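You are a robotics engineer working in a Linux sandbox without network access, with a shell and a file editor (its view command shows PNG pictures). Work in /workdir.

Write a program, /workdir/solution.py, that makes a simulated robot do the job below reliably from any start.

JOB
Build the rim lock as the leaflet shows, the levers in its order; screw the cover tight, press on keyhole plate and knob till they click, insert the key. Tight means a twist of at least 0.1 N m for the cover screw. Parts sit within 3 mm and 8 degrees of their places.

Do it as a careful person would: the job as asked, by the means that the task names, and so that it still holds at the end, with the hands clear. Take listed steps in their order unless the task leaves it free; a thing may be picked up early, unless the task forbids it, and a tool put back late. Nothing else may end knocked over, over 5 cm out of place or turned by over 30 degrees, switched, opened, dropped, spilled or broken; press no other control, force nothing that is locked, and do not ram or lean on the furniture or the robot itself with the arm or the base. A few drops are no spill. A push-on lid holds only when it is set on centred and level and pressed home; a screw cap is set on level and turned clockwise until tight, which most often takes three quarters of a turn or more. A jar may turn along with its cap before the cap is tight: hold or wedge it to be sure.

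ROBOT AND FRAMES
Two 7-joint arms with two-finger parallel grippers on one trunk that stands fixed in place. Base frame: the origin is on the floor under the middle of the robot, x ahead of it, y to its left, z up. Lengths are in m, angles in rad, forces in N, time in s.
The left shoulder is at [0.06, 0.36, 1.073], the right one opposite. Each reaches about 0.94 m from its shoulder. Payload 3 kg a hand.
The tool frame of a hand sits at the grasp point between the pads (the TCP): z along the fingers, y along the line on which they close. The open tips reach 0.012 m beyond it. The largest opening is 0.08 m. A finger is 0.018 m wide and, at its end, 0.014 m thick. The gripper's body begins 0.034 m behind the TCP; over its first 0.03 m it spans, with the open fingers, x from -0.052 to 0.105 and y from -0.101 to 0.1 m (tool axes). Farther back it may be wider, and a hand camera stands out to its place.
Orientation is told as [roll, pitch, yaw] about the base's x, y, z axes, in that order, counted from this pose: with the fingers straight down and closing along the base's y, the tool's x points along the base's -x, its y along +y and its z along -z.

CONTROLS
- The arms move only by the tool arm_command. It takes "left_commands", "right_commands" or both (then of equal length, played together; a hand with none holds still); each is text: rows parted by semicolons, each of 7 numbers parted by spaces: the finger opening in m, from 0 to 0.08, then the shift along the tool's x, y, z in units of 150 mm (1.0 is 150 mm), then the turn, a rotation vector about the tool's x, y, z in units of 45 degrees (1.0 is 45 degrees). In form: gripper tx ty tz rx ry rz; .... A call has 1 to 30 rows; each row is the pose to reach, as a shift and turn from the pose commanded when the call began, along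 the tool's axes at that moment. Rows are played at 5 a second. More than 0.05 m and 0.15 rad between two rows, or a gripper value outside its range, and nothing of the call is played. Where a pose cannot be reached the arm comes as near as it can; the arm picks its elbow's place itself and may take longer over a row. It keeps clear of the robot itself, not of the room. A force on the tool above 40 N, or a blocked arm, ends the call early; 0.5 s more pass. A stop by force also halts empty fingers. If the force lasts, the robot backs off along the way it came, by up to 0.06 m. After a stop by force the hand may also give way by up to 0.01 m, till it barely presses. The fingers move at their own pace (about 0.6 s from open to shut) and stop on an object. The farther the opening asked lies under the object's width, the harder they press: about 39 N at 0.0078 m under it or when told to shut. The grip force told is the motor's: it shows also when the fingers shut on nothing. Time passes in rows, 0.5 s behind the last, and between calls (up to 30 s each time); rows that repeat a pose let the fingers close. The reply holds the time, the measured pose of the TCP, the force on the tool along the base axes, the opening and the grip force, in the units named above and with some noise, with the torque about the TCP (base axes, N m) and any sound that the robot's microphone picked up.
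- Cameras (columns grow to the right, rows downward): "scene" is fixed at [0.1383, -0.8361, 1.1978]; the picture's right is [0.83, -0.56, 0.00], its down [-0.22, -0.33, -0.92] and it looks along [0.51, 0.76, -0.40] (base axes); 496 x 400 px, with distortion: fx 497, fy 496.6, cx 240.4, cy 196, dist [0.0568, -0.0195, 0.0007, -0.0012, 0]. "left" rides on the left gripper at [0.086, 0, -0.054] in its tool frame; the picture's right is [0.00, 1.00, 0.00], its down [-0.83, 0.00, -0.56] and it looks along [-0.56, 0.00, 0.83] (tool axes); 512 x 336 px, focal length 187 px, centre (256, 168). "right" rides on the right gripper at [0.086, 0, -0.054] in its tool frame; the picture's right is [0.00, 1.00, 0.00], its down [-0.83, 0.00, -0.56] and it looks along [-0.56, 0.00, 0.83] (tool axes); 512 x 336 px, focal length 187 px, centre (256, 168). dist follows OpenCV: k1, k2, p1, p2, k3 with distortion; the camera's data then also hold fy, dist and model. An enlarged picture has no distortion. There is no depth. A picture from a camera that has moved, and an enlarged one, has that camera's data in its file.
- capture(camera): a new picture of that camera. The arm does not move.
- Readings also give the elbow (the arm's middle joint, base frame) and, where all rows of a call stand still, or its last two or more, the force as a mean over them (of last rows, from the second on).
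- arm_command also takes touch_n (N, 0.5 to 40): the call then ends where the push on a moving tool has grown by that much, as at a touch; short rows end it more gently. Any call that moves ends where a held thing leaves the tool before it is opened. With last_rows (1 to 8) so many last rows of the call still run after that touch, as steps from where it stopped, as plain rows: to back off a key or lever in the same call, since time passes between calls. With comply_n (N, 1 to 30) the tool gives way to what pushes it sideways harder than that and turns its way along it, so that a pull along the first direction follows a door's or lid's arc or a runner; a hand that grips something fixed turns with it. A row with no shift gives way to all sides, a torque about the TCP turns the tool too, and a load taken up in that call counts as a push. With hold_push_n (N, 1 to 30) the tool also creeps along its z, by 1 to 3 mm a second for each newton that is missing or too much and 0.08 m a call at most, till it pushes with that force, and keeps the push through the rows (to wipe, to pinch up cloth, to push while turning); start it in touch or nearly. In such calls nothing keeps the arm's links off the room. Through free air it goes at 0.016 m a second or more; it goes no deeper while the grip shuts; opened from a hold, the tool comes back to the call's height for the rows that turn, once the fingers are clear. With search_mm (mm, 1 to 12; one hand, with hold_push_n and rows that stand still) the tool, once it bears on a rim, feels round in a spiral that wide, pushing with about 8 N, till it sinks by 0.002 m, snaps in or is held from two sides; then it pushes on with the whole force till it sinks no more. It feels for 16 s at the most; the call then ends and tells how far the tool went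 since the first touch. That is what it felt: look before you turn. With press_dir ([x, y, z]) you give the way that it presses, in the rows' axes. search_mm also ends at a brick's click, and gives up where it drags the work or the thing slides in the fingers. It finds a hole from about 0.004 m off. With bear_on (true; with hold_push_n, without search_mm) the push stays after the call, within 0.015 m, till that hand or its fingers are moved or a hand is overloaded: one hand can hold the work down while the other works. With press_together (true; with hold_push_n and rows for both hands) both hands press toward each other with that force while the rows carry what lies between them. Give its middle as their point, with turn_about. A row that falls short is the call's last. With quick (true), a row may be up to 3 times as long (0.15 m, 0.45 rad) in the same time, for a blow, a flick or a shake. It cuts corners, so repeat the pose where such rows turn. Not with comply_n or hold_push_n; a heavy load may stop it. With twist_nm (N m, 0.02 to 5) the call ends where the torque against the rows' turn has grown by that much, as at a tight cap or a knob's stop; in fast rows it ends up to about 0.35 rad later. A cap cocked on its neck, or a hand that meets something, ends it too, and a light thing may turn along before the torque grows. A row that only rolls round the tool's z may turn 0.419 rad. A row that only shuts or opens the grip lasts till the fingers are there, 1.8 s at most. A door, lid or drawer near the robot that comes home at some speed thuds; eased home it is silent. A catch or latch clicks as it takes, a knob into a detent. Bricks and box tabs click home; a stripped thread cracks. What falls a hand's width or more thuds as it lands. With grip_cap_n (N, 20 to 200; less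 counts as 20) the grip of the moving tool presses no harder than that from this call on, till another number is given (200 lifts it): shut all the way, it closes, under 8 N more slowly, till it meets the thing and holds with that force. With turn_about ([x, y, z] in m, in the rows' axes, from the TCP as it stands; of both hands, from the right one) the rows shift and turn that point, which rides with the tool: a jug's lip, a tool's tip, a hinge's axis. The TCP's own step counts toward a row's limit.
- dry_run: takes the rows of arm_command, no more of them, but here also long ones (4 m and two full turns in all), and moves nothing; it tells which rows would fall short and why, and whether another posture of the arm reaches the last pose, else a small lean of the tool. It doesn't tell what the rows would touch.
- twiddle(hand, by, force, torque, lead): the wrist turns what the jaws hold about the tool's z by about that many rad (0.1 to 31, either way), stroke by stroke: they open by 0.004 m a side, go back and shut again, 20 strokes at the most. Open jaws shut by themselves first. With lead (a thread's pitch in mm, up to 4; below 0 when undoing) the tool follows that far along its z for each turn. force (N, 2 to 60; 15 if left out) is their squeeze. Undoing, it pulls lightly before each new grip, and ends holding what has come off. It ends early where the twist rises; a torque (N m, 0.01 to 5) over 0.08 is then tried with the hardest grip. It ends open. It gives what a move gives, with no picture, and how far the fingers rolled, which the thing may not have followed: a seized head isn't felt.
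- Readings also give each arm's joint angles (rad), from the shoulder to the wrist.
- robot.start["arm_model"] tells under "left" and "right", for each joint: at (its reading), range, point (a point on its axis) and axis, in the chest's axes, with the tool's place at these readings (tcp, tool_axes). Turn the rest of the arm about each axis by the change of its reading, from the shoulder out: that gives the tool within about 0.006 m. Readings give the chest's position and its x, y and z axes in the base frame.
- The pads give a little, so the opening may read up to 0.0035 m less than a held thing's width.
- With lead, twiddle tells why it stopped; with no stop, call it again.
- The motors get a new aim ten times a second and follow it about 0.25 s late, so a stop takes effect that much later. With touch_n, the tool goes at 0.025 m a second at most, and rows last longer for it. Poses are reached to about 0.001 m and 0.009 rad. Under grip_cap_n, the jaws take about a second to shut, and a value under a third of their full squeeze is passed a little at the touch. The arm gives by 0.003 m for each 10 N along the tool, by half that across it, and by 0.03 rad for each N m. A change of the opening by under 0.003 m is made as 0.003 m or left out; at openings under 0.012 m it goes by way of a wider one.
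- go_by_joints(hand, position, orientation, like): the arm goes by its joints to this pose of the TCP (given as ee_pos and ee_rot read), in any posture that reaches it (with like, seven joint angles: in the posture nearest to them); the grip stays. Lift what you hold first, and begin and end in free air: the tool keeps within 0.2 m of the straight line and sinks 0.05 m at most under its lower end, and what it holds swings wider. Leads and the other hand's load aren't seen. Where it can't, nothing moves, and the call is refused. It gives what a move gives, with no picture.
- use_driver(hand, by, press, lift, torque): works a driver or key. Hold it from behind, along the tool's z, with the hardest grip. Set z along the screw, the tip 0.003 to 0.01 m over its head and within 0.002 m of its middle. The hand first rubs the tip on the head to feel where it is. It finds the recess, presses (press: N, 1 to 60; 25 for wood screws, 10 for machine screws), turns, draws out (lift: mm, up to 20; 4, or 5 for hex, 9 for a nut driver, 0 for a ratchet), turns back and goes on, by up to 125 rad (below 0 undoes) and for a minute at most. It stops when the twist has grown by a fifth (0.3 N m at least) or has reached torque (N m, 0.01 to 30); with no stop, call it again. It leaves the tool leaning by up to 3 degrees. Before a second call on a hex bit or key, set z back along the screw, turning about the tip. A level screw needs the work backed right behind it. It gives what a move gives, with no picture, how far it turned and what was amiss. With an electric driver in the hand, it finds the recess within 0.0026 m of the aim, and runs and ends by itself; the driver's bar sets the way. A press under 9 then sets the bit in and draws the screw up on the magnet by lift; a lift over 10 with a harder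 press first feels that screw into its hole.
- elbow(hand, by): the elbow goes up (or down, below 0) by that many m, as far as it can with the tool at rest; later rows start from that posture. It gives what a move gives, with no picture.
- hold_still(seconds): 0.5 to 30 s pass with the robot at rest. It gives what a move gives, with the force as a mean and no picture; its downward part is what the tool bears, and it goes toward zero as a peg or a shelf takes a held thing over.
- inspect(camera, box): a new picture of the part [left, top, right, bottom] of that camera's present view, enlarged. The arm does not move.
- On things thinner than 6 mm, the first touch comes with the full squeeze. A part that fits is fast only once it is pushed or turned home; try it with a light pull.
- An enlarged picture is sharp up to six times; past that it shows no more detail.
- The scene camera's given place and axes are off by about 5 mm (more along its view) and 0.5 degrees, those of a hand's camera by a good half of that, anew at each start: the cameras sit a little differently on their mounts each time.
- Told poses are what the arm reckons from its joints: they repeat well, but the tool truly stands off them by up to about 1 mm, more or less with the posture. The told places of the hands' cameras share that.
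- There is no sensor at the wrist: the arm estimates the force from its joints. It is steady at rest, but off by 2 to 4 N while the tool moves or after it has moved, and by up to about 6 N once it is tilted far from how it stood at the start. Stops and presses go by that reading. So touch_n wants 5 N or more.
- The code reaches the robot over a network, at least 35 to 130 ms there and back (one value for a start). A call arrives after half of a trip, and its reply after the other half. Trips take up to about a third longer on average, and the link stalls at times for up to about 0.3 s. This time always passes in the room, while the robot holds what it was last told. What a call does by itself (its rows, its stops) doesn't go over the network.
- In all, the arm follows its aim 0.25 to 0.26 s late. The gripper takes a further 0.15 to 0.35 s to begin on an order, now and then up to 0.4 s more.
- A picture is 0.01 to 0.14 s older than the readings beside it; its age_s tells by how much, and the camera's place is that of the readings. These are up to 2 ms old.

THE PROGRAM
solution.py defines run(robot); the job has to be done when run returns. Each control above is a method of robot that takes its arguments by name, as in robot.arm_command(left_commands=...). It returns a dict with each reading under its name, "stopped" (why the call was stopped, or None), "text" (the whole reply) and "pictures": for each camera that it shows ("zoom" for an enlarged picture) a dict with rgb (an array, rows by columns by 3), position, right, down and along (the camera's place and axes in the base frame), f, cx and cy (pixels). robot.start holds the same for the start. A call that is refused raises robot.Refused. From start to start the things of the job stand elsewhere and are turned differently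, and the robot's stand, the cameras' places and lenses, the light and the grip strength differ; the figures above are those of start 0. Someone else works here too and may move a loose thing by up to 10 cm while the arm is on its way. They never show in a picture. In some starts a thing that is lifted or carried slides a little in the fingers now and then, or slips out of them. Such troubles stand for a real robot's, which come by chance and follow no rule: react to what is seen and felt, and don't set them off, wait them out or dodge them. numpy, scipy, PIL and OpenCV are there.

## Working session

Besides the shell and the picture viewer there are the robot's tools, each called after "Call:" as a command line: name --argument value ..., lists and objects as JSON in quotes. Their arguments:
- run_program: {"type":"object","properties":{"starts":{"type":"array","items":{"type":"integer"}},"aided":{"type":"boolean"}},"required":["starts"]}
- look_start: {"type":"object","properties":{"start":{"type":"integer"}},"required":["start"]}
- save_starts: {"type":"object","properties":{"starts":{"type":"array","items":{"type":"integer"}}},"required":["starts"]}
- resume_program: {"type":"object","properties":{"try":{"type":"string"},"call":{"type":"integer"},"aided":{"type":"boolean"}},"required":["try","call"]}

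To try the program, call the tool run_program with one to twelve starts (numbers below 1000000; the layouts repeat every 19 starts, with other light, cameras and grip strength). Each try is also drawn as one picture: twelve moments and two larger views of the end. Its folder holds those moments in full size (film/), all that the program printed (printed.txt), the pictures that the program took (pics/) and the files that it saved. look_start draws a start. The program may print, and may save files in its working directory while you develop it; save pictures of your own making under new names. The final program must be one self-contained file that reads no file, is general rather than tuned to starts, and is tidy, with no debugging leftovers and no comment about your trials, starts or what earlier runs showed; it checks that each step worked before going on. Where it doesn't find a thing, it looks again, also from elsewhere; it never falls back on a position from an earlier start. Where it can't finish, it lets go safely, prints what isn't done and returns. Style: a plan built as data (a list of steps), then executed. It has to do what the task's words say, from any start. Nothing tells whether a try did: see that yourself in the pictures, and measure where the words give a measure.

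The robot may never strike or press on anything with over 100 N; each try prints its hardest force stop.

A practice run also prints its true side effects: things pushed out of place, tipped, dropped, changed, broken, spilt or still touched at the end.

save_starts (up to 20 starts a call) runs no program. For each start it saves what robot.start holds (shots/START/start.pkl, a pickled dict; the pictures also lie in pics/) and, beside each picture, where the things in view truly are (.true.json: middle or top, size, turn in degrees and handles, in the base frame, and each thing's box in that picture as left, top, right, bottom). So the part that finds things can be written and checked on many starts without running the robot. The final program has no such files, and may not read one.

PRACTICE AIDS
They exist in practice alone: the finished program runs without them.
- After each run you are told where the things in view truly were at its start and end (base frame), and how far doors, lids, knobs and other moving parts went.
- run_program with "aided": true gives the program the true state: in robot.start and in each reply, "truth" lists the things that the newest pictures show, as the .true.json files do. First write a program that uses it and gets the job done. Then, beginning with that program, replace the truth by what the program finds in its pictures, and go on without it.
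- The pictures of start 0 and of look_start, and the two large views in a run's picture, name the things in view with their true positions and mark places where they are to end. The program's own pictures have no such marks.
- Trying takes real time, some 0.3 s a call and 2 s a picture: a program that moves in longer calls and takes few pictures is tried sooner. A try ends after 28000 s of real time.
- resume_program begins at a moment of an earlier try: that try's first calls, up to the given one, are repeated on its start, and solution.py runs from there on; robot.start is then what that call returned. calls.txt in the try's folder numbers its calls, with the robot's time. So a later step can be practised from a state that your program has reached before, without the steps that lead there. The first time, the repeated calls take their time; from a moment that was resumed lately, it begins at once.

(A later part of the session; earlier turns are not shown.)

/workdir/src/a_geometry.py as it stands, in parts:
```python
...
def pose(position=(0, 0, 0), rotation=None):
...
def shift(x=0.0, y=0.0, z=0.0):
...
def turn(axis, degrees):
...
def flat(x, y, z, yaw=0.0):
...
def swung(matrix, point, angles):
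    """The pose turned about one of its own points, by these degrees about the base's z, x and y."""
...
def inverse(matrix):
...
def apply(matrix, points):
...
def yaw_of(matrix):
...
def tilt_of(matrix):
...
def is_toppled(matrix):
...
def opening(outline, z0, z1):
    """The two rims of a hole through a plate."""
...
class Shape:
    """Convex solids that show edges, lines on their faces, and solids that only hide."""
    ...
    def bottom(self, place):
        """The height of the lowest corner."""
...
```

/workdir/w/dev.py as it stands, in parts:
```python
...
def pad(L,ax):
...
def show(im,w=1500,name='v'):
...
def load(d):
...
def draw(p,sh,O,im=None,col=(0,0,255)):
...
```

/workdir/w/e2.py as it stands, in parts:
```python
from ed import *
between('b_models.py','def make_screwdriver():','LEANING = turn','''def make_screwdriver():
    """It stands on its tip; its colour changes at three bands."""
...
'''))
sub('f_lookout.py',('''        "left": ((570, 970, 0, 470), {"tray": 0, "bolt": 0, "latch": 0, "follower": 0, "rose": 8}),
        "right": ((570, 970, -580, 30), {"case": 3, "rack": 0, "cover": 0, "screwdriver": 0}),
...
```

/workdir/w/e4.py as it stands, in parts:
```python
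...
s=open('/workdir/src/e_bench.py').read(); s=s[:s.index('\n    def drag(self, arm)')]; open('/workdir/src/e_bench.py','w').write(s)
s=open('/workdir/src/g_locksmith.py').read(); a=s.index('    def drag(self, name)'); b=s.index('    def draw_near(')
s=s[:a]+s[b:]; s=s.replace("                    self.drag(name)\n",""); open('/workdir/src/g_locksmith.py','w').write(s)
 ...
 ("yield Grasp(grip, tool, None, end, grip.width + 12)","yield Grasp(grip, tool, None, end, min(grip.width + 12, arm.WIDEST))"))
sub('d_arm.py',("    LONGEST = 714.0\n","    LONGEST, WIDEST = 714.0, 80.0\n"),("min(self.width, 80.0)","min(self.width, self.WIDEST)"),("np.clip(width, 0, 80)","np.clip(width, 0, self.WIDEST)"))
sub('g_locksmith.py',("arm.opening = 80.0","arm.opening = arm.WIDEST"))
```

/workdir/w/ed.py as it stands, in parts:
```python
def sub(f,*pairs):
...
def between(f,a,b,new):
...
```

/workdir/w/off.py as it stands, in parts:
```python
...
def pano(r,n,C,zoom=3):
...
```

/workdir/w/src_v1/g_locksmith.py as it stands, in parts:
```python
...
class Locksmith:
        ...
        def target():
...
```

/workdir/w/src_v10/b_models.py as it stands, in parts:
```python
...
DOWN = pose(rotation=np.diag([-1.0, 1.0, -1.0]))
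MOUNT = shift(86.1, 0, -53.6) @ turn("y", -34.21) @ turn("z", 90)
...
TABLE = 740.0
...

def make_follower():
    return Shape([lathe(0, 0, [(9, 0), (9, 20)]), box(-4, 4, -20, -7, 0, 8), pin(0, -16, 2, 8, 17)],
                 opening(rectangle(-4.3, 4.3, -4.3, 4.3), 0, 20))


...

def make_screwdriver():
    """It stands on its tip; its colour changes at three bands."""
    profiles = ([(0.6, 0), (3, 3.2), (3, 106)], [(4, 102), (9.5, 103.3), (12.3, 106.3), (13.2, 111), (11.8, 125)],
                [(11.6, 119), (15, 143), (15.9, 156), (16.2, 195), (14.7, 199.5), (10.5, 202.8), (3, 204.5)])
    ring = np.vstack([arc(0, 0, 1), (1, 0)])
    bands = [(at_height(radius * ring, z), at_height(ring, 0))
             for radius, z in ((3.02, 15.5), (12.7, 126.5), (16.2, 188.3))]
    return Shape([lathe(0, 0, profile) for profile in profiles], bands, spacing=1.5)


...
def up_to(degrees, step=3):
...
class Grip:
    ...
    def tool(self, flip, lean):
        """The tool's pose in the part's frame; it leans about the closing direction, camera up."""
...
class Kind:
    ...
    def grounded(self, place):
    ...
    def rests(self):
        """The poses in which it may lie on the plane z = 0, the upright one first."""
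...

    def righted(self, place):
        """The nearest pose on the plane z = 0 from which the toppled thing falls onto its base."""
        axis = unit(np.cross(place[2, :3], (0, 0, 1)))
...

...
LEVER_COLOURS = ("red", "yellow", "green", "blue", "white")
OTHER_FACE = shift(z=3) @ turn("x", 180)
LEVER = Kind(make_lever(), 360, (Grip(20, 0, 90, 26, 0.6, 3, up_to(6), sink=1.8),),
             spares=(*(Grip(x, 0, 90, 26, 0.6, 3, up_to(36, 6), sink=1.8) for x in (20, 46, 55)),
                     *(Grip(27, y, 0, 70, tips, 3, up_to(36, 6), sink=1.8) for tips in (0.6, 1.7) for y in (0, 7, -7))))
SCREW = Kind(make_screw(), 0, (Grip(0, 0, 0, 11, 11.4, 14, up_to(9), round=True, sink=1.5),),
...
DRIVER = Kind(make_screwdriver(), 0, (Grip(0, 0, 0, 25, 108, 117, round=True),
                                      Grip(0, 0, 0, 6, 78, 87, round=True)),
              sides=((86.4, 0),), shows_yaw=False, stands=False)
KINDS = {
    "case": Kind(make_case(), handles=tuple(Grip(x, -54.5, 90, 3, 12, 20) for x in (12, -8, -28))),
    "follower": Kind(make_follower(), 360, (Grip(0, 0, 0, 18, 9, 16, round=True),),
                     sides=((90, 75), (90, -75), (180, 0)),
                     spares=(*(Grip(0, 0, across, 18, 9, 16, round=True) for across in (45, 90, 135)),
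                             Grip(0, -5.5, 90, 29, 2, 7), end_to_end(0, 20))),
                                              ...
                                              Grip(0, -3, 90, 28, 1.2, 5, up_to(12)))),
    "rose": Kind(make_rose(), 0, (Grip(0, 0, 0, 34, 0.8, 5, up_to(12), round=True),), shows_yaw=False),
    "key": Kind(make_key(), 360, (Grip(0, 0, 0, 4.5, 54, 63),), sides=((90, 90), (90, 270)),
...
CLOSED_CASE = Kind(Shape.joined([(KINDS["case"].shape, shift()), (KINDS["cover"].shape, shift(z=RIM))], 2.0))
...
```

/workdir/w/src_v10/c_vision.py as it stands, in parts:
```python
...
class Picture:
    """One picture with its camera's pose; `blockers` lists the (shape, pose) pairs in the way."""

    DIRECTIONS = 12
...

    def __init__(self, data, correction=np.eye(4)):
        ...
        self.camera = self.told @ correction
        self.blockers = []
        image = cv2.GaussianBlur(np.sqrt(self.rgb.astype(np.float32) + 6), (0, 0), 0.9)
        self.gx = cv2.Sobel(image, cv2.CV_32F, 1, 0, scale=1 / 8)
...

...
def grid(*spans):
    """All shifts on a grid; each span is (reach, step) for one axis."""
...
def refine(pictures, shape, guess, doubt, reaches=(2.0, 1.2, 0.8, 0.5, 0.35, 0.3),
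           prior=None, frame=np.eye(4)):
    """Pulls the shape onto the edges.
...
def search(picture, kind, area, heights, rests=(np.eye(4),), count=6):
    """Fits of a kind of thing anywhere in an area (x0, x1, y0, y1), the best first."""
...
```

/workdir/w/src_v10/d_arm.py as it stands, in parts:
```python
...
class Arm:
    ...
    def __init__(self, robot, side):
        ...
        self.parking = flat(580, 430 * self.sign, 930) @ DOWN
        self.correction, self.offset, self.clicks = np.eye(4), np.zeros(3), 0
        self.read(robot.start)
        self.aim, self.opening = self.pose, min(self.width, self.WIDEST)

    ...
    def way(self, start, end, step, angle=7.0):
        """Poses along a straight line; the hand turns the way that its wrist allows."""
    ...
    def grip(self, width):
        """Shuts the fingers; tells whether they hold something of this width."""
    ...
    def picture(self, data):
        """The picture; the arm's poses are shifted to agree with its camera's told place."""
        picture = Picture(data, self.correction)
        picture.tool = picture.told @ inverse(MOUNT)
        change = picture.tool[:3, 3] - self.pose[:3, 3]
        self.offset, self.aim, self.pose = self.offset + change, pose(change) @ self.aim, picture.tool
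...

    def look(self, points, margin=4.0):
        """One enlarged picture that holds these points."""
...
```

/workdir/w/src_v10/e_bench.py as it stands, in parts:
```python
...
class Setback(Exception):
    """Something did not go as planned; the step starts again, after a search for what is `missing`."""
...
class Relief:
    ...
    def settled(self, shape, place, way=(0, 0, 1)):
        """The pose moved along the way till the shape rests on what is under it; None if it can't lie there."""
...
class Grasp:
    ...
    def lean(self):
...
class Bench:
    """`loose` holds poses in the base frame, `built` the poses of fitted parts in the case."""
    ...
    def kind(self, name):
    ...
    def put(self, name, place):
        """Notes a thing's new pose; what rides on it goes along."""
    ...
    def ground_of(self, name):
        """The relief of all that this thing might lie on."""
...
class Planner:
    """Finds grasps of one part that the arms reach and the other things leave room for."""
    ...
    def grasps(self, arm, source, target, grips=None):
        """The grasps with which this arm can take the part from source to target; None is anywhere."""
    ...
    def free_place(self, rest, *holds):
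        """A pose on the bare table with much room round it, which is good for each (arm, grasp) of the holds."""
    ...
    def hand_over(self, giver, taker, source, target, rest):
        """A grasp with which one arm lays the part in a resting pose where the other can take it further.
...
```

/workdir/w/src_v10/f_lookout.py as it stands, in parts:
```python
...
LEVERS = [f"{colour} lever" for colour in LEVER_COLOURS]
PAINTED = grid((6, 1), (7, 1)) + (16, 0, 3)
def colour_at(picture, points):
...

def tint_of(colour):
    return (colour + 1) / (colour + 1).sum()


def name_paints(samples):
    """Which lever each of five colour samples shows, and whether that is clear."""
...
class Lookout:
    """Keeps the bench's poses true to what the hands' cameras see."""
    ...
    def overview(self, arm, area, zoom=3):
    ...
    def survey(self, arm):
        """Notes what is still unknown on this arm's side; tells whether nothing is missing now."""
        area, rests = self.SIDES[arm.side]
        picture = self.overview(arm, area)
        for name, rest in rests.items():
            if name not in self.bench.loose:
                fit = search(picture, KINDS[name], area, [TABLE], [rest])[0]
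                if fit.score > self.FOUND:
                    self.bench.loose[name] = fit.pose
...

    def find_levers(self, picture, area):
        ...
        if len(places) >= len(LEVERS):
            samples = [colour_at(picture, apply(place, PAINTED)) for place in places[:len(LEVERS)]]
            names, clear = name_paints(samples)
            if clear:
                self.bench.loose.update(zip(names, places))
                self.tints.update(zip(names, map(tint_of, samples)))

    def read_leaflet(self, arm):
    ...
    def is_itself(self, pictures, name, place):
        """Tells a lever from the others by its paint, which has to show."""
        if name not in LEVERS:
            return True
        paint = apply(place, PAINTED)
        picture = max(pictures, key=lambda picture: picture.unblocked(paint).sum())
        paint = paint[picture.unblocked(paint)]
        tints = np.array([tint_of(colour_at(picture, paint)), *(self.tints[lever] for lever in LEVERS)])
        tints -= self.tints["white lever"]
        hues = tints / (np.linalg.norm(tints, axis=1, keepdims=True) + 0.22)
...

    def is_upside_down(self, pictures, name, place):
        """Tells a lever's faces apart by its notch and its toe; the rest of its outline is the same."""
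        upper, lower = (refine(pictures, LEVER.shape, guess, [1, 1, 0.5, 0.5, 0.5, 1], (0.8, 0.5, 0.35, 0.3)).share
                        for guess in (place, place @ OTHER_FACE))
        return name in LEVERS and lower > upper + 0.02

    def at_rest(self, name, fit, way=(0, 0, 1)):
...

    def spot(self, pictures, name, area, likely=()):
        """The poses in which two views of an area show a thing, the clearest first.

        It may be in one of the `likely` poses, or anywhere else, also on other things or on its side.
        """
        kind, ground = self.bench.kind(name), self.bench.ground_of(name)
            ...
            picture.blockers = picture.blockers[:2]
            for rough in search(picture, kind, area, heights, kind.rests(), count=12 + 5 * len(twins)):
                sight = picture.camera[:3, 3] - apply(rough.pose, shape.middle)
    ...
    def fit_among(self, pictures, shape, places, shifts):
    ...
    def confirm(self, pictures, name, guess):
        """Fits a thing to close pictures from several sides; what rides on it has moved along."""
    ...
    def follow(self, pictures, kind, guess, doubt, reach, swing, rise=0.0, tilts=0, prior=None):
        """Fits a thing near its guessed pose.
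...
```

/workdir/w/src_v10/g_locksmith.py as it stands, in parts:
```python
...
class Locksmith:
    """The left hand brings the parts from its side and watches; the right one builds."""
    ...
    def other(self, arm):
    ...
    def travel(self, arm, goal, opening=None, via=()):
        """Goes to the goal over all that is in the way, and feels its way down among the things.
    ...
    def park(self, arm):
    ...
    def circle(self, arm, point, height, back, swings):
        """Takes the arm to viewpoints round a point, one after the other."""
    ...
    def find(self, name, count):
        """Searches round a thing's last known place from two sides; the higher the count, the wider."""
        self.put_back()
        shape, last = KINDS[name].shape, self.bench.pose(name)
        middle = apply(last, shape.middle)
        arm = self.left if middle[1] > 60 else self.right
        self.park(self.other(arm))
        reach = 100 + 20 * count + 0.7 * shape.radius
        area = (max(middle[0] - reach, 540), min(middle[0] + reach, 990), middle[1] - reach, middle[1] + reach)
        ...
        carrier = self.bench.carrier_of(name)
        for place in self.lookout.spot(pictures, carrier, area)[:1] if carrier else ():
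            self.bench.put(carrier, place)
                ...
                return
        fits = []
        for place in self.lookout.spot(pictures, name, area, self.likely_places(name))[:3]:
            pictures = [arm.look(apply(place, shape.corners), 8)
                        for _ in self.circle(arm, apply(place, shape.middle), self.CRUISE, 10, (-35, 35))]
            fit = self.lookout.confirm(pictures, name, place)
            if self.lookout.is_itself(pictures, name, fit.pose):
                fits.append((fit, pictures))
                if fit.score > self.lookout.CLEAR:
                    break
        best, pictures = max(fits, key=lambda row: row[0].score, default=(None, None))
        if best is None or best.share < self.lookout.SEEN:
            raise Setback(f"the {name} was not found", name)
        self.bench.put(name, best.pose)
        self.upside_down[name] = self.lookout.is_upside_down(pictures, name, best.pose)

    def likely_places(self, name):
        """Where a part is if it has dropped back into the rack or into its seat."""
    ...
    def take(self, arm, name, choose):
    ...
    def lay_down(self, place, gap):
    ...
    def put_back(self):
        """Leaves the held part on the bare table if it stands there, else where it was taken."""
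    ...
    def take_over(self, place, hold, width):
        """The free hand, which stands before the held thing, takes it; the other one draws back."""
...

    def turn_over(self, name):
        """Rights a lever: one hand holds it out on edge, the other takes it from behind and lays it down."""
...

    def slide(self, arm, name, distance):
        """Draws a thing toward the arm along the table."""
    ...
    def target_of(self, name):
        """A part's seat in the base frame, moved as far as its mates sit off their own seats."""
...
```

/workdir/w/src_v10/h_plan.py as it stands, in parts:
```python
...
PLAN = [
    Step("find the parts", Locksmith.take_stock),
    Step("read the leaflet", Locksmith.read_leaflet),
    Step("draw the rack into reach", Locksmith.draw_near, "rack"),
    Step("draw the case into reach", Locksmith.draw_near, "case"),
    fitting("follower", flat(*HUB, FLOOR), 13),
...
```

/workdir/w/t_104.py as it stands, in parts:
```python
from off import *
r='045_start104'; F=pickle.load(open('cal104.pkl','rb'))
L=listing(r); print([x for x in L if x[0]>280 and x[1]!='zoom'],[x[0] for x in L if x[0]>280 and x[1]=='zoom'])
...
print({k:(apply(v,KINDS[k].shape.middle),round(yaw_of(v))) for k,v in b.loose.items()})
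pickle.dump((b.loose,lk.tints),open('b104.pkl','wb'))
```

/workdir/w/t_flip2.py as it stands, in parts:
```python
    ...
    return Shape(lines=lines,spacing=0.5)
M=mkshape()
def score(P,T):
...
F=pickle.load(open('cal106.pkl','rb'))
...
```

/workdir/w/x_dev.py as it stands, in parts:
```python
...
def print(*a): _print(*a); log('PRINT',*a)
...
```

```bash
cd /workdir/w; grep -n "TRUE green\|PRINT" ../runs/044_start73/log.txt | tail -n 14; cat > t_104b.py <<'E'
from off import *
r='045_start104'; F=pickle.load(open('cal104.pkl','rb')); C=F['right'][0]
b=Bench(); lk=Lookout(b,()); b.loose,lk.tints=pickle.load(open('b104.pkl','rb'))
seats={s.arguments[0]:s.arguments[1] for s in PLAN if s.skill is Locksmith.fit}
for n in ('follower','latch','snib','spring'): del b.loose[n]; b.built[n]=seats[n].pose
P=[pano(r,n,C) for n in (313,321)]
f=lk.follow(P,KINDS['case'],b.pose('case'),[5,5,1,.5,.5,3],48,3); print(f.share,f.pose[:3,3],yaw_of(f.pose)); b.put('case',f.pose)
p=P[1]; f=search(p,KINDS['rack'],(570,970,-580,30),[TABLE])[0]; print('rack',f.share,f.pose[:3,3])
b.loose['bolt']=b.pose('case')@seats['bolt'].pose
pickle.dump((b.loose,b.built,lk.tints),open('b104b.pkl','wb'))
sh=KINDS['bolt'].shape
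P=[pano(r,n,C) for n in (313,321,334,342)]
G=[swung(flat(733,-42,z,yaw)@pose(-sh.middle),sh.middle,(0,x,y)) for z in (780,) for yaw in range(-130,-59,4) for x,y,_ in grid((24,6),(24,6))]
f=lk.fit_among(P,sh,G,grid((20,2.5),(20,2.5),(10,2.5))); T=f.pose; print(f.share,apply(T,sh.middle),yaw_of(T),tilt_of(T),T[2,:3],sh.bottom(T)-TABLE,b.ground_of('bolt').settled(sh,T) is not None)
pickle.dump(T,open('T104.pkl','wb'))
show(pad([pad([draw(p,sh,T) for p in P[i:i+2]],1) for i in (0,2)],0))
E
time python3 t_104b.py
```

```text
7:    TRUE green lever [606. 156. 757.] -83.0 0
37:    TRUE green lever [597.  53. 905.] -34.0 55
39:    TRUE green lever [598. -11. 910.] 0.0 90
50:    TRUE green lever [602. 113. 905.] -61.0 155
52:    TRUE green lever [604. 157. 845.] -84.0 180
54:    TRUE green lever [604. 158. 769.] -84.0 180
56:    TRUE green lever [605. 158. 764.] -84.0 179
59:    TRUE green lever [604. 158. 757.] -84.0 180
62:PRINT the green lever lay upside down and has been turned over
171:PRINT upside down {'green lever': np.True_} real 177
182:PRINT the fingers did not shut on the green lever
258:PRINT upside down {'green lever': np.True_} real 236
0.5581484315225708 [742.56 -63.73 742.97] -91.95478889936858
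rack 0.5454545454545454 [ 706.09 -269.68  740.02]
0.6508678237650201 [733.52 -41.62 785.44] -97.48980573186769 29.795268616122627 [-0.5   0.03  0.87] 6.620140584458682 True
real	0m30.422s
user	0m30.683s
sys	0m0.320s
```

View /workdir/w/v.png

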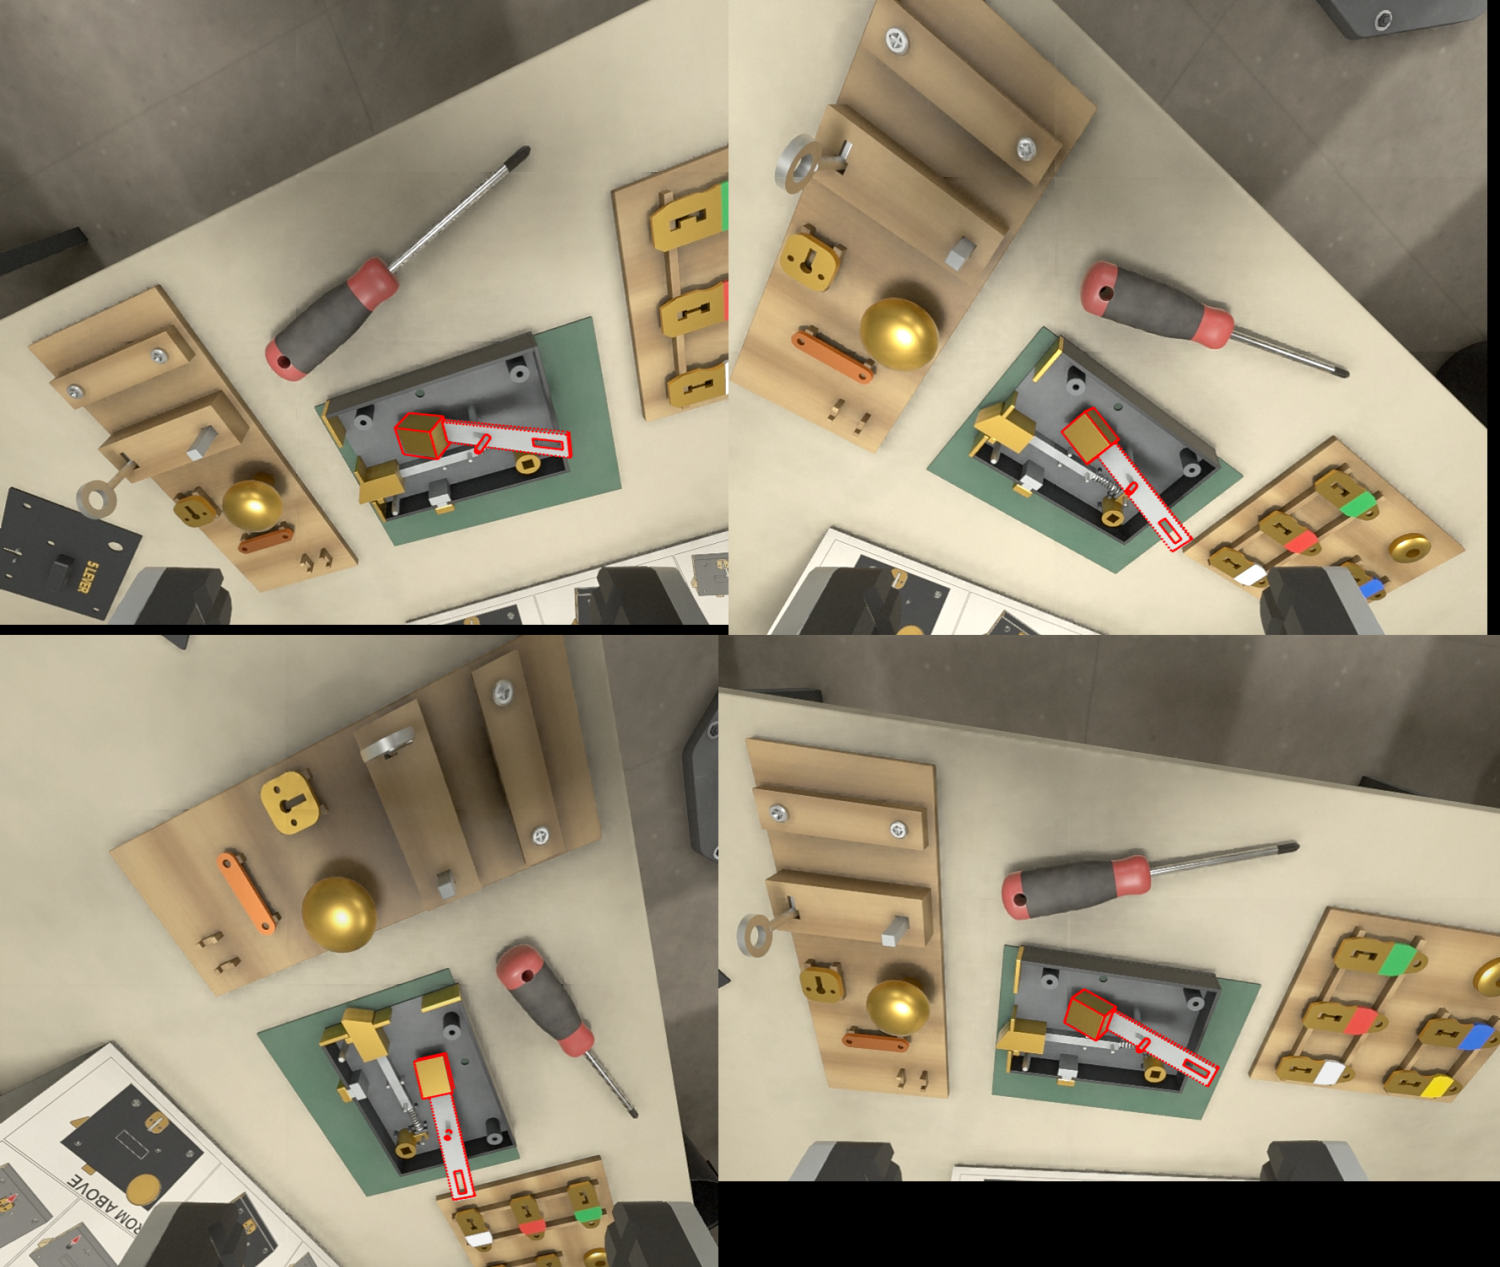

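```bash
cd /workdir/w; grep -n "def is_toppled" -A4 ../src/a_geometry.py; grep -n "def swung" -A6 ../src/a_geometry.py; python3 - <<'E'
from ed import *
sub('c_vision.py',('''    """One picture with its camera's pose; `blockers` lists the (shape, pose) pairs in the way."""''',
'''    """One picture with its camera's pose.

    `blockers` lists the (shape, pose) pairs in the way; `cast` is the table's colour as this camera shows it.
    """'''),
('''        self.blockers = []
''','''        self.blockers, self.cast = [], np.ones(3)
'''))
sub('d_arm.py',('''        self.correction, self.offset, self.clicks = np.eye(4), np.zeros(3), 0
''','''        self.correction, self.cast, self.offset, self.clicks = np.eye(4), np.ones(3), np.zeros(3), 0
'''),
('''        picture.tool = picture.told @ inverse(MOUNT)
''','''        picture.tool, picture.cast = picture.told @ inverse(MOUNT), self.cast
'''))
sub('f_lookout.py',('''def tint_of(colour):
    return (colour + 1) / (colour + 1).sum()
''','''def tint_at(picture, points):
    """The shares of red, green and blue at these points, without the camera's colour cast."""
    colour = (colour_at(picture, points) + 1) / picture.cast
    return colour / colour.sum()
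'''),
('''        picture = self.overview(arm, area)
        for name, rest in rests.items():
''','''        picture = self.overview(arm, area)
        table = grid((200, 10), (230, 10)) + (np.mean(area[:2]), np.mean(area[2:]), TABLE)
        arm.cast = picture.cast = colour_at(picture, table) + 1
        for name, rest in rests.items():
'''),
('''            samples = [colour_at(picture, apply(place, PAINTED)) for place in places[:len(LEVERS)]]
            names, clear = name_paints(samples)
            if clear:
                self.bench.loose.update(zip(names, places))
                self.tints.update(zip(names, map(tint_of, samples)))
''','''            paints = [apply(place, PAINTED) for place in places[:len(LEVERS)]]
            names, clear = name_paints([colour_at(picture, paint) for paint in paints])
            if clear:
                self.bench.loose.update(zip(names, places))
                self.tints.update((name, tint_at(picture, paint)) for name, paint in zip(names, paints))
'''),
('''tint_of(colour_at(picture, paint)), *''','''tint_at(picture, paint), *'''),
('''        upper, lower = (refine(pictures, LEVER.shape, guess, [1, 1, 0.5, 0.5, 0.5, 1], (0.8, 0.5, 0.35, 0.3)).share
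                        for guess in (place, place @ OTHER_FACE))
        return name in LEVERS and lower > upper + 0.02
''','''        if name not in LEVERS:
            return False
        place = refine(pictures, LEVER.shape, place, 6 * [2]).pose
        upper, lower = (refine(pictures, LOPSIDED, guess, 6 * [0.01], (0.6,)).share
                        for guess in (place, place @ OTHER_FACE))
        return lower > max(upper + 0.15, 0.7)
'''),
('''    def spot(self, pictures, name, area, likely=()):
''','''    def spot(self, pictures, name, area, rests, likely=()):
'''),
('''        It may be in one of the `likely` poses, or anywhere else, also on other things or on its side.
''','''        It may be in one of the `likely` poses, or anywhere else, also on other things, about as in one of the `rests`.
'''),
('heights, kind.rests(), count=12','heights, rests, count=12'))
sub('b_models.py',('''OTHER_FACE = shift(z=3) @ turn("x", 180)
''','''OTHER_FACE = shift(z=3) @ turn("x", 180)
LOPSIDED = Shape(lines=[rim for edge in ([(27, 13), (37, 13)], [(54, -12.1), (61, -8.95)], [(54.5, 13), (57, 13)],
                                         [(57, 13), (61, 9.8)]) for rim in opening(edge, 0, 3)], spacing=0.5)
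'''),
('''    def righted(self, place):
''','''    def slants(self):
        """Poses in which it leans on something."""
        return [self.grounded(turn(axis, tilt)) for axis, tilt in product("xy", (-32, -16, 16, 32))]

    def righted(self, place):
'''),
('''up_to(12), round=True),), shows_yaw=False),''','''up_to(12), round=True),), sides=((90, 0), (180, 0)),
                 shows_yaw=False),'''))
sub('g_locksmith.py',('''self.lookout.spot(pictures, carrier, area)[:1] if carrier else ():''','''self.lookout.spot(pictures, carrier, area, [pose()])[:1] if carrier else ():'''),
('''        shape, last = KINDS[name].shape, self.bench.pose(name)
        middle = apply(last, shape.middle)
''','''        kind, last = KINDS[name], self.bench.pose(name)
        middle = apply(last, kind.shape.middle)
'''),
('0.7 * shape.radius','0.7 * kind.shape.radius'),
('''        fits = []
        for place in self.lookout.spot(pictures, name, area, self.likely_places(name))[:3]:
            pictures = [arm.look(apply(place, shape.corners), 8)
                        for _ in self.circle(arm, apply(place, shape.middle), self.CRUISE, 10, (-35, 35))]
            fit = self.lookout.confirm(pictures, name, place)
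            if self.lookout.is_itself(pictures, name, fit.pose):
                fits.append((fit, pictures))
                if fit.score > self.lookout.CLEAR:
                    break
        best, pictures = max(fits, key=lambda row: row[0].score, default=(None, None))
        if best is None or best.share < self.lookout.SEEN:
            raise Setback(f"the {name} was not found", name)
        self.bench.put(name, best.pose)
        self.upside_down[name] = self.lookout.is_upside_down(pictures, name, best.pose)
''','''        fits = self.examine(arm, name, self.lookout.spot(pictures, name, area, kind.rests(), self.likely_places(name)))
        if kind.grips and not any(fit.share > self.lookout.SPOTTED for fit, _ in fits):
            fits += self.examine(arm, name, self.lookout.spot(pictures, name, area, kind.slants()))
        best, pictures = max(fits, key=lambda row: row[0].score, default=(None, None))
        if best is None or best.share < self.lookout.SEEN:
            raise Setback(f"the {name} was not found", name)
        self.bench.put(name, best.pose)
        self.upside_down[name] = self.lookout.is_upside_down(pictures, name, best.pose)

    def examine(self, arm, name, places):
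        """Looks closely at the first few places till one is clear; gives each fit with its pictures."""
        shape, fits = KINDS[name].shape, []
        for place in places[:3]:
            pictures = [arm.look(apply(place, shape.corners), 8)
                        for _ in self.circle(arm, apply(place, shape.middle), self.CRUISE, 10, (-35, 35))]
            fit = self.lookout.confirm(pictures, name, place)
            if self.lookout.is_itself(pictures, name, fit.pose):
                fits.append((fit, pictures))
                if fit.score > self.lookout.CLEAR:
                    break
        return fits
'''))
E
cat > t_104c.py <<'E'
from off import *
from multiprocessing import Pool
r='045_start104'; F=pickle.load(open('cal104.pkl','rb')); C=F['right'][0]
class R:
    start={f'{s}_{k}':v for s in('left','right') for k,v in dict(ee_rot=[0,0,0],ee_pos=[.58,0,.93],gripper_width=.08,wrist_force=[0,0,0]).items()}
w=Locksmith(R); b=w.bench; lk=w.lookout; b.loose,b.built,lk.tints=pickle.load(open('b104b.pkl','rb'))
w.seats={s.arguments[0]:s.arguments[1] for s in PLAN if s.skill is Locksmith.fit}
T=pickle.load(open('T104.pkl','rb')); K=KINDS['bolt']; sh=K.shape
def one(caps):
    P=[pano(r,n,C) for n in caps]; t=time.time()
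    pl=lk.spot(P,'bolt',(560,900,-250,90),K.slants())
    return caps,round(time.time()-t),[(round(np.abs(apply(p,sh.corners)-apply(T,sh.corners)).max(),1),round(tilt_of(p))) for p in pl[:3]]
if __name__=='__main__':
    b.loose['bolt']=T; pn=Planner(b,'bolt'); print('toppled',is_toppled(T))
    g=next(pn.grasps(w.right,T,w.target_of('bolt')),None); print('direct',g and (g.grip,g.lean(),g.opening,tilt_of(T@g.tool@DOWN)))
    for a in (w.left,w.right):
        g=pn.hand_over(a,w.right,T,w.target_of('bolt'),pose()); print(a.side,g and (g.grip.x,g.grip.across,g.lean(),g.opening,tilt_of(T@g.tool@DOWN)))
    with Pool(2) as p:
        for s in p.imap(one,[(313,321),(334,342)]): print(s,flush=True)
E
time python3 t_104c.py
```

```text
73:def is_toppled(matrix):
74-    return tilt_of(matrix) > 50
75-
76-
77-def apart(first, second):
42:def swung(matrix, point, angles):
43-    """The pose turned about one of its own points, by these degrees about the base's z, x and y."""
44-    pivot = pose(apply(matrix, point))
45-    return pivot @ turn("zxy", angles) @ inverse(pivot) @ matrix
46-
47-
48-def inverse(matrix):
toppled False
direct None
left (14, 90, np.float64(17.999999999999986), 16.3, np.float64(11.890898207421495))
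right (58, 90, np.float64(0.0), 36, np.float64(29.795268616122627))
((313, 321), 29, [(np.float64(1.7), 31)])
((334, 342), 26, [(np.float64(1.9), 31)])
real	0m30.991s
user	0m57.198s
sys	0m0.452s
```

```bash
cd /workdir/w; cat > t_105.py <<'E'
from off import *
from multiprocessing import Pool
r='045_start105'; F=pickle.load(open('cal105.pkl','rb')); C=F['right'][0]
class R:
    start={f'{s}_{k}':v for s in('left','right') for k,v in dict(ee_rot=[0,0,0],ee_pos=[.58,0,.93],gripper_width=.08,wrist_force=[0,0,0]).items()}
class A: pass
w=Locksmith(R); b=w.bench; lk=w.lookout
for side in F:
    a=A(); a.side=side; p=pano(r,F[side][1],F[side][0]); lk.overview=lambda *x:p; lk.survey(a)
w.seats={s.arguments[0]:s.arguments[1] for s in PLAN if s.skill is Locksmith.fit}
for n in list(w.seats):
    if n not in('rose','key','knob'): del b.loose[n]; b.built[n]=w.seats[n].pose
for n in LEVERS: del b.loose[n]
P=[pano(r,n,C) for n in (950,958)]
f=lk.follow(P,CLOSED_CASE,b.pose('case'),[5,5,1,.5,.5,3],48,3); print('case',f.share,f.pose[:3,3]); b.put('case',f.pose)
f=search(P[1],DRIVER,(560,760,-250,60),[TABLE],[DRIVER.rests()[1]])[0]; print('driver',f.share,f.pose[:3,3]); b.put('screwdriver',f.pose)
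K=KINDS['rose']; sh=K.shape; t=time.time()
pl=lk.spot(P,'rose',(560,850,-150,150),K.rests(),w.likely_places('rose')); print(time.time()-t,[(apply(p,sh.middle),round(tilt_of(p))) for p in pl[:4]])
T=pl[0]; b.put('rose',T); pn=Planner(b,'rose')
for rest in (K.righted(T),):
  for a in (w.right,w.left):
    g=pn.hand_over(a,w.right,T,w.target_of('rose'),rest); print(a.side,g and (g.grip,g.lean(),g.opening,tilt_of(T@g.tool@DOWN),tilt_of(g.target@g.tool@DOWN),g.target[:3,3]))
pickle.dump((b.loose,b.built),open('b105.pkl','wb'))
show(pad([draw(p,sh,T) for p in P],1))
E
time python3 t_105.py; sed -i 's/^M=mkshape()/M=LOPSIDED/' t_flip2.py; python3 t_flip2.py; cat x_dev.py | head -70; cat ../dev.py
```

```text
case 0.5081168831168831 [783.65 -86.65 742.76]
driver 0.6582278481012658 [687.95   7.54 746.16]
7.324514150619507 [(array([659.77,   9.92, 757.01]), 91), (array([662.14,  11.27, 757.01]), 90)]
right (Grip(x=np.float64(659.3397527989542), y=np.float64(9.666494366887806), across=np.float64(120.80948332985731), width=34, tips=np.float64(10.015161942770728), level=np.float64(17.015161942770728), leans=range(-42, 13, 3), round=True, sink=0.0, rest=array([[  0.51,  -0.01,  -0.86, 663.63],
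       [ -0.86,  -0.  ,  -0.51,  12.23],
       [  0.  ,   1.  ,  -0.01,  17.09],
       [  0.  ,   0.  ,   0.  ,   1.  ]])), np.float64(60.812199725848416), 38, np.float64(29.999999999999993), np.float64(35.81219972584843), array([631.83,  19.5 , 747.18]))
left (Grip(x=np.float64(659.3397527989542), y=np.float64(9.666494366887806), across=np.float64(120.80948332985731), width=34, tips=np.float64(10.015161942770728), level=np.float64(17.015161942770728), leans=range(-42, 13, 3), round=True, sink=0.0, rest=array([[  0.51,  -0.01,  -0.86, 663.63],
       [ -0.86,  -0.  ,  -0.51,  12.23],
       [  0.  ,   1.  ,  -0.01,  17.09],
       [  0.  ,   0.  ,   0.  ,   1.  ]])), np.float64(60.812199725848416), 38, np.float64(29.999999999999993), np.float64(35.81219972584843), array([641.9 ,  29.99, 747.18]))
check 82 median -0.596
  0.766 044_start73 105 0.23 1.00  share 0.76
  0.745 044_start73 104 0.26 1.00  share 0.40
  0.660 044_start72 75 0.34 1.00  share 0.72
  0.617 044_start72 74 0.36 0.98  share 0.70
  0.468 041_start69 103 0.40 0.87  share 0.76
  -0.277 041_start79 89 0.91 0.64  share 0.81
  -0.298 041_start79 57 0.89 0.60  share 0.82
  -0.298 041_start79 65 0.94 0.64  share 0.79
  -0.319 041_start69 111 0.94 0.62  share 0.81
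  -0.319 041_start70 73 0.77 0.45  share 0.79
  -0.340 041_start70 64 0.81 0.47  share 0.79
  -0.340 041_start70 97 0.81 0.47  share 0.80
confirm 8 median 0.101
  0.532 041_start69 102 0.46 0.99  share 0.61
  0.383 044_start73 103 0.47 0.85  share 0.61
  0.383 044_start73 175 0.55 0.94  share 0.63
  0.340 044_start72 73 0.48 0.82  share 0.51
  -0.138 040_start62 49 0.62 0.48  share 0.61
  -0.340 044_start72 141 0.91 0.57  share 0.59
  -0.340 041_start81 172 0.73 0.39  share 0.65
  -0.394 040_start63 45 1.00 0.61  share 0.74
(649, 651) [np.float64(0.9680851063829787), np.float64(0.4787234042553192)]
(625, 627) [np.float64(0.9893617021276596), np.float64(0.46808510638297873)]
(697, 699) [np.float64(0.5319148936170213), np.float64(0.7872340425531915)]
import pickle,time,base64,zlib,re,sys
np.set_printoptions(suppress=True,linewidth=200,precision=2)
LOG=open('log.txt','w'); T0=time.time(); SPENT={}; CAP=[100*60]
_print=print
def log(*a): _print(*a,file=LOG,flush=True)
TN={'case':'rim lock case','bolt':'dead bolt','latch':'bevelled latch','follower':'brass follower','cover':'black lock cover','rose':'brass rose','spring':'latch spring','link':'copper link','snib':'snib slide','spindle':'square spindle','key':'long door key'}
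class Counting:
    def __init__(s,r,n): s.r,s.n,s.start,s.truth,s.t=r,n,r.start,{},0; s.Refused=r.Refused
    def __getattr__(s,k):
        f=getattr(s.r,k)
        def g(**kw):
            if time.time()-T0>CAP[0]: CAP[0]=1e9; raise TimeoutError('real time cap')
            t0=time.time()
            try: o=f(**kw)
            except s.Refused as e: log('  REFUSED',k,e); raise
            s.n+=1; SPENT[k]=SPENT.get(k,0)+time.time()-t0
            tr=o.get('truth') or []
            for t in (tr.get('things',[]) if isinstance(tr,dict) else tr):
                p=s.truth.get(t['name']); s.truth[t['name']]=t
                if p is None or np.abs(np.subtract(p['centre'],t['centre'])).max()>.0025 or abs(wrap(p['yaw']-t['yaw']))>3 or abs(p['tilt']-t['tilt'])>3: log('    TRUE',t['name'],np.array(t['centre'])*1e3,t['yaw'],t['tilt'])
            if k not in('inspect','capture'):
                h='left' if 'left_commands' in kw or kw.get('hand')=='left' else 'right'; s.t=o.get('t',0)
                extra=[l for l in o['text'].split('\n') if not re.match(r'(t:|(left|right)_(ee|wrist|moment|grip|grasp|joint|elbow)|chest|\w+ joints allow)',l)]
                log('  #%d %s %s rows=%d %s p=%s w=%.1f F=%s t=%.0f %s'%(s.n,k[:7],h[0],kw.get(h+'_commands','').count(';')+1,{a:b for a,b in kw.items() if 'commands' not in a} or '',np.array(o[h+'_ee_pos'])*1e3,o[h+'_gripper_width']*1e3,np.array(o[h+'_wrist_force']).round(1),s.t,' | '.join(extra)[:400]))
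                if k=='use_driver': log('DRIVER stopped=',o['stopped'],{q:o[q] for q in o if not q.startswith(('left_','right_','chest','text','pictures','truth','stopped'))},o['right_moment'],np.degrees(o['right_ee_rot']),'real',round(time.time()-t0)); log('TEXT',' | '.join(extra))
            return o
        return g
NF=[0]; _bf=best_fit
def kname(s): return next((n for n,k in KINDS.items() if k.shape is s),'closed' if s is CLOSED_CASE.shape else 'PALM' if s is PALM else 'FINGER')
def best_fit(pictures,shape,guesses,doubt,**o):
    f=_bf(pictures,shape,guesses,doubt,**o); name=kname(shape).split()[-1]; NF[0]+=1
    d=to_vector(inverse(guesses[0])@f.pose); who=sys._getframe(1).f_code.co_name
    if who=='follow': who=sys._getframe(2).f_code.co_name
    if who=='in_lock': who=sys._getframe(3).f_code.co_name
    log('  fit%d %s %s p=%s yaw %.1f tilt %.1f share %.2f n %d d0=%s %s'%(NF[0],who,name,f.pose[:3,3],yaw_of(f.pose),tilt_of(f.pose),f.share,f.count,d[:3],np.degrees(d[3:])))
    if KEEP and (who!='view_lock' or f.share<.6): pickle.dump(dict(name=name,pics=[dict(rgb=cv2.imencode('.jpg',p.rgb,[1,95,cv2.IMWRITE_JPEG_SAMPLING_FACTOR,cv2.IMWRITE_JPEG_SAMPLING_FACTOR_444])[1],f=p.focal,c=p.centre,camera=p.camera,blockers=[(kname(s),T) for s,T in p.blockers]) for p in pictures],guesses=guesses,doubt=doubt,o=o,pose=f.pose),open('fit%03d.pkl'%NF[0],'wb'))
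    return f
def snapshot(w,i):
    st=dict(i=i,n=w.robot.n,loose=w.bench.loose,built=w.bench.built,order=w.lever_order,tints=w.lookout.tints,clicked=w.clicked,homes=w.homes,holder=w.holder and w.holder.side,held=w.held,grasp=w.held and {k:getattr(w.grasp,k) for k in('tool','source','target','opening')},arms=[{k:getattr(a,k) for k in('aim','opening','correction','offset')} for a in(w.left,w.right)])
    pickle.dump(st,open('state%02d.pkl'%i,'wb'))
def restore(w,st):
    fix=lambda D:{k:from_vector(to_vector(v)) for k,v in D.items()}
    w.bench.loose.update(fix(st['loose'])); w.bench.built.update(fix(st['built'])); w.lever_order=st['order']; w.lookout.tints=st.get('tints',{}); w.clicked=st.get('clicked',set()); w.homes=st.get('homes',{})
    if st.get('held'): w.held=st['held']; w.holder=getattr(w,st['holder']); w.grasp=Grasp(KINDS[w.held].grips[0],**st['grasp'])
    w.right.read(w.robot.hold_still(seconds=0.5)); o=w.robot.hold_still(seconds=0.5)
    for a,d in zip((w.left,w.right),st['arms']): a.__dict__.update(d); a.read(o); np.abs(a.aim-a.pose).max()>2 and (print("REPLAY OFF",(a.aim-a.pose)[:3,3]),setattr(a,'aim',a.pose))
    for s in PLAN:
        if s.skill is Locksmith.fit: w.seats[s.arguments[0]]=s.arguments[1]
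        if s.skill is Locksmith.fit_lever and w.lever_order: w.seats[w.lever_order[s.arguments[0]]]=s.arguments[1]
def print(*a): _print(*a); log('PRINT',*a)
def run(robot):
    st=pickle.loads(zlib.decompress(base64.b64decode(STATE))) if STATE else None
    w=Locksmith(Counting(robot,st['n'] if st else 0))
    if st: restore(w,st)
    log('BEGIN',time.strftime('%H:%M:%S')); fails=0
    for i in range(st['i'] if st else 0,min(STOP,len(PLAN))):
        if i in SKIP: continue
        log('STEP',i,PLAN[i].label,'real',round(time.time()-T0),'cpu',round(time.process_time()),{k:round(v) for k,v in SPENT.items()})
        try: ok=w.attempt(PLAN[i])
        except Exception: import traceback; print('CRASH',traceback.format_exc()[-500:]); ok=False; fails-=i>1
        if not ok:
            print('FAILED',i); fails+=1
            if i<2 or fails>1 or CAP[0]>1e8: break
            try: w.put_back()
            except Setback as e: print(e)
        snapshot(w,i+1)
    if 'after' in globals(): after(w)
    w.stand_back(); log('END',time.strftime('%H:%M:%S'),{k:round(v) for k,v in SPENT.items()})
    _print('end',time.strftime('%H:%M'),round(time.time()-T0),'s')
#!/usr/bin/env python3
"""usage: dev.py STOP [try step] [extra.py]: builds a dev solution.py; prints the call to resume at"""
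import sys,pickle,zlib,base64,subprocess,glob
a=sys.argv[1:]; sk=[x[5:] for x in a if x.startswith('skip=')]; a=[x for x in a if not x.startswith('skip=')]; SK=[i for r in (sk[0].split(',') if sk else []) for i in range(int(r.split('-')[0]),int(r.split('-')[-1])+1)]; extra=[x for x in a if x.endswith('.py')]; a=[x for x in a if x not in extra]; st=''
if len(a)>1:
    raw=open(glob.glob(f'/workdir/runs/{a[1]}*')[0]+'/state%02d.pkl'%int(a[2]),'rb').read(); st=base64.b64encode(zlib.compress(raw)).decode(); print('resume',glob.glob(f'/workdir/runs/{a[1]}*')[0].split('/')[-1],'call',pickle.loads(raw)['n'])
open('/workdir/w/x_cfg.py','w').write(f'STOP={a[0]}\nSKIP={SK}\nKEEP=True\nSTATE="{st}"\n')
subprocess.run(['python3','/workdir/build.py','/workdir/w/x_cfg.py','/workdir/w/x_dev.py',*extra])
real	0m20.830s
user	0m21.156s
sys	0m0.180s
```

```bash
cd /workdir/w; python3 - <<'E'
from ed import *
between('g_locksmith.py','    def turn_over(self, name):','    def slide(self','''    def other_side(self, name):
        """For a thing that is held upside down: its true pose, a grip from its top, and its pose to be laid down in."""
        place = self.bench.pose(name)
        if name not in LEVERS:
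            grip = KINDS[name].grips[0]
            return place @ turn("z", yaw_of(inverse(place) @ self.holder.pose @ DOWN) + 90), grip, pose()
        grip = next(spare for spare in LEVER.spares if spare.x != self.grasp.grip.x)
        return place @ OTHER_FACE, replace(grip, tips=-3), shift(z=3.5)

    def turn_over(self, name):
        """Rights a flat part: one hand holds it out on edge, the other takes it from behind and lays it down."""
        def choose(arm):
            grips = LEVER.spares[:2] if name in LEVERS else None
            return next(Planner(self.bench, name).grasps(arm, self.bench.pose(name), None, grips), None)

        self.put_back()
        giver = min(filter(choose, (self.left, self.right)), key=lambda arm: choose(arm).lean() % 180, default=None)
        if giver is None:
            raise Setback(f"no way to turn the {name} over", name)
        taker = self.other(giver)
        self.park(taker)
        self.take(giver, name, lambda: choose(giver))
        self.travel(giver, self.MEETING @ turn("x", -90 * giver.sign) @ DOWN)
        (place, grip, rest), grasp = self.other_side(name), self.grasp
        hold = min((grip.tool(flip, 0) for flip in (0, 180)), key=lambda tool: (place @ tool)[:3, 0] @ (1, 0, -1))
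        self.travel(taker, place @ hold @ shift(z=-55), grip.width + 16)
        self.take_over(place, hold, grip.width)
        self.park(giver)
        place = Planner(self.bench, name).free_place(rest, (taker, grasp))
        self.lay_down(grasp.source if place is None else place, 8)
        raise Setback(f"the {name} lay upside down and has been turned over", name)

''')
E
ls x_*.py; cat $(ls -t x_*.py | grep -v "x_cfg\|x_dev" | head -1); grep -n "def yaw_of" -A4 ../src/a_geometry.py; cd ../runs; for d in 0[34]*; do if grep -q "slipped" $d/printed.txt 2>/dev/null; then echo "$d: $(grep -o 'the [a-z ]* slipped' $d/printed.txt | sed 's/the //; s/ slipped//' | tr '\n' ',') => $(grep -c 'FAILED\|Not done' $d/printed.txt) $(grep 'FAILED\|Not done' $d/printed.txt | head -1 | cut -c1-40)"; fi; done; ls -d 0[34]* | wc -l
```

```text
x_cfg.py
x_dev.py
x_drop.py
x_fine.py
x_flip.py
x_late.py
x_look.py
x_palm.py
x_screw.py
x_slip.py
x_survey.py
x_t1.py
x_twist.py
def after(w):
    name='green lever'
    w.seats[name]=PLAN[10].arguments[1]
    try:
        for k in range(2):
            w.upside_down[name]=True
            try: w.turn_over(name)
            except Setback as e: print(e)
            w.find(name,0); print('upside down',w.upside_down,'real',round(time.time()-T0))
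    except Setback as e: print(e)
65:def yaw_of(matrix):
66-    return np.degrees(np.arctan2(matrix[1, 0], matrix[0, 0]))
67-
68-
69-def tilt_of(matrix):
030_start20: latch, => 1 FAILED 5
030_start22: bolt, => 0 
031_start27: white lever, => 2 FAILED 7
031_start29: red lever, => 1 FAILED 6
031_start30: blue lever, => 2 FAILED 13
031_start31: bolt, => 2 FAILED 5
031_start33: bolt,blue lever, => 2 FAILED 13
031_start35: latch,spindle, => 1 FAILED 17
032_start37: bolt, => 2 FAILED 17
032_start38: red lever, => 1 FAILED 17
032_start39: latch, => 2 FAILED 16
032_start41: white lever, => 1 FAILED 17
032_start45: blue lever, => 2 FAILED 6
032_start46: follower, => 2 FAILED 10
037_start27: cover, => 2 FAILED 15
037_start29: screwdriver, => 1 FAILED 18
038_start49: bolt,red lever,yellow lever, => 2 FAILED 10
038_start53: knob, => 0 
038_start54: blue lever, => 0 
038_start55: latch,white lever, => 0 
038_start57: latch,bolt, => 2 FAILED 13
039_start60: red lever,green lever,blue lever, => 2 FAILED 12
039_start61: red lever, => 2 FAILED 10
039_start62: red lever, => 2 FAILED 10
039_start63: red lever,yellow lever, => 2 FAILED 10
040_start60: red lever,yellow lever, => 2 FAILED 10
040_start61: red lever,yellow lever, => 2 FAILED 10
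040_start62: red lever,yellow lever, => 1 FAILED 11
040_start63: red lever,yellow lever, => 1 FAILED 11
041_start65: green lever, => 1 FAILED 12
041_start66: screwdriver, => 0 
041_start68: snib,knob, => 0 
041_start69: green lever, => 0 
041_start81: bolt,bolt,green lever,spindle,rose,rose, => 0 
045_start102: white lever, => 0 
045_start104: bolt, => 1 Not done: fit the bolt; fit the link; fi
045_start105: rose, => 1 Not done: fit the rose; fit the key; fit
045_start107: white lever, => 0 
102
```

```bash
cd /workdir/w; python3 - <<'E'
from ed import *
sub('g_locksmith.py',('self.holder.pose @ DOWN) + 90), grip','self.holder.pose @ DOWN)), grip'),
('''        giver = min(filter(choose, (self.left, self.right)), key=lambda arm: choose(arm).lean() % 180, default=None)
''','''        giver = min(filter(choose, (self.left, self.right)), default=None,
                    key=lambda arm: tilt_of(self.bench.pose(name) @ choose(arm).tool @ DOWN))
'''))
sub('f_lookout.py',('''        """Tells a lever's faces apart by its notch and its toe; the rest of its outline is the same."""
        if name not in LEVERS:
            return False
''','''        """Whether a lever or the rose has to be turned over; a lever shows that only by its notch and its toe."""
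        if name not in LEVERS:
            return name == "rose" and tilt_of(place) > 150
'''))
E
cat > x_rose.py <<'E'
def after(w):
    name='rose'
    w.seats[name]=PLAN[26].arguments[1]
    w.bench.loose[name]=w.bench.loose[name]@shift(z=9)@turn('x',180)
    try:
        for k in range(2):
            w.upside_down[name]=True
            try: w.turn_over(name)
            except Setback as e: print(e)
            w.find(name,0); print('upside down',w.upside_down,tilt_of(w.bench.pose(name)),'real',round(time.time()-T0))
        name='green lever'; w.seats[name]=PLAN[10].arguments[1]
        w.find(name,0); print('upside down',w.upside_down,w.lookout.tints,w.left.cast,w.right.cast,'real',round(time.time()-T0))
    except Setback as e: print(e)
E
cd ..; python3 dev.py 1 w/x_rose.py
```

```text
2585 lines
```

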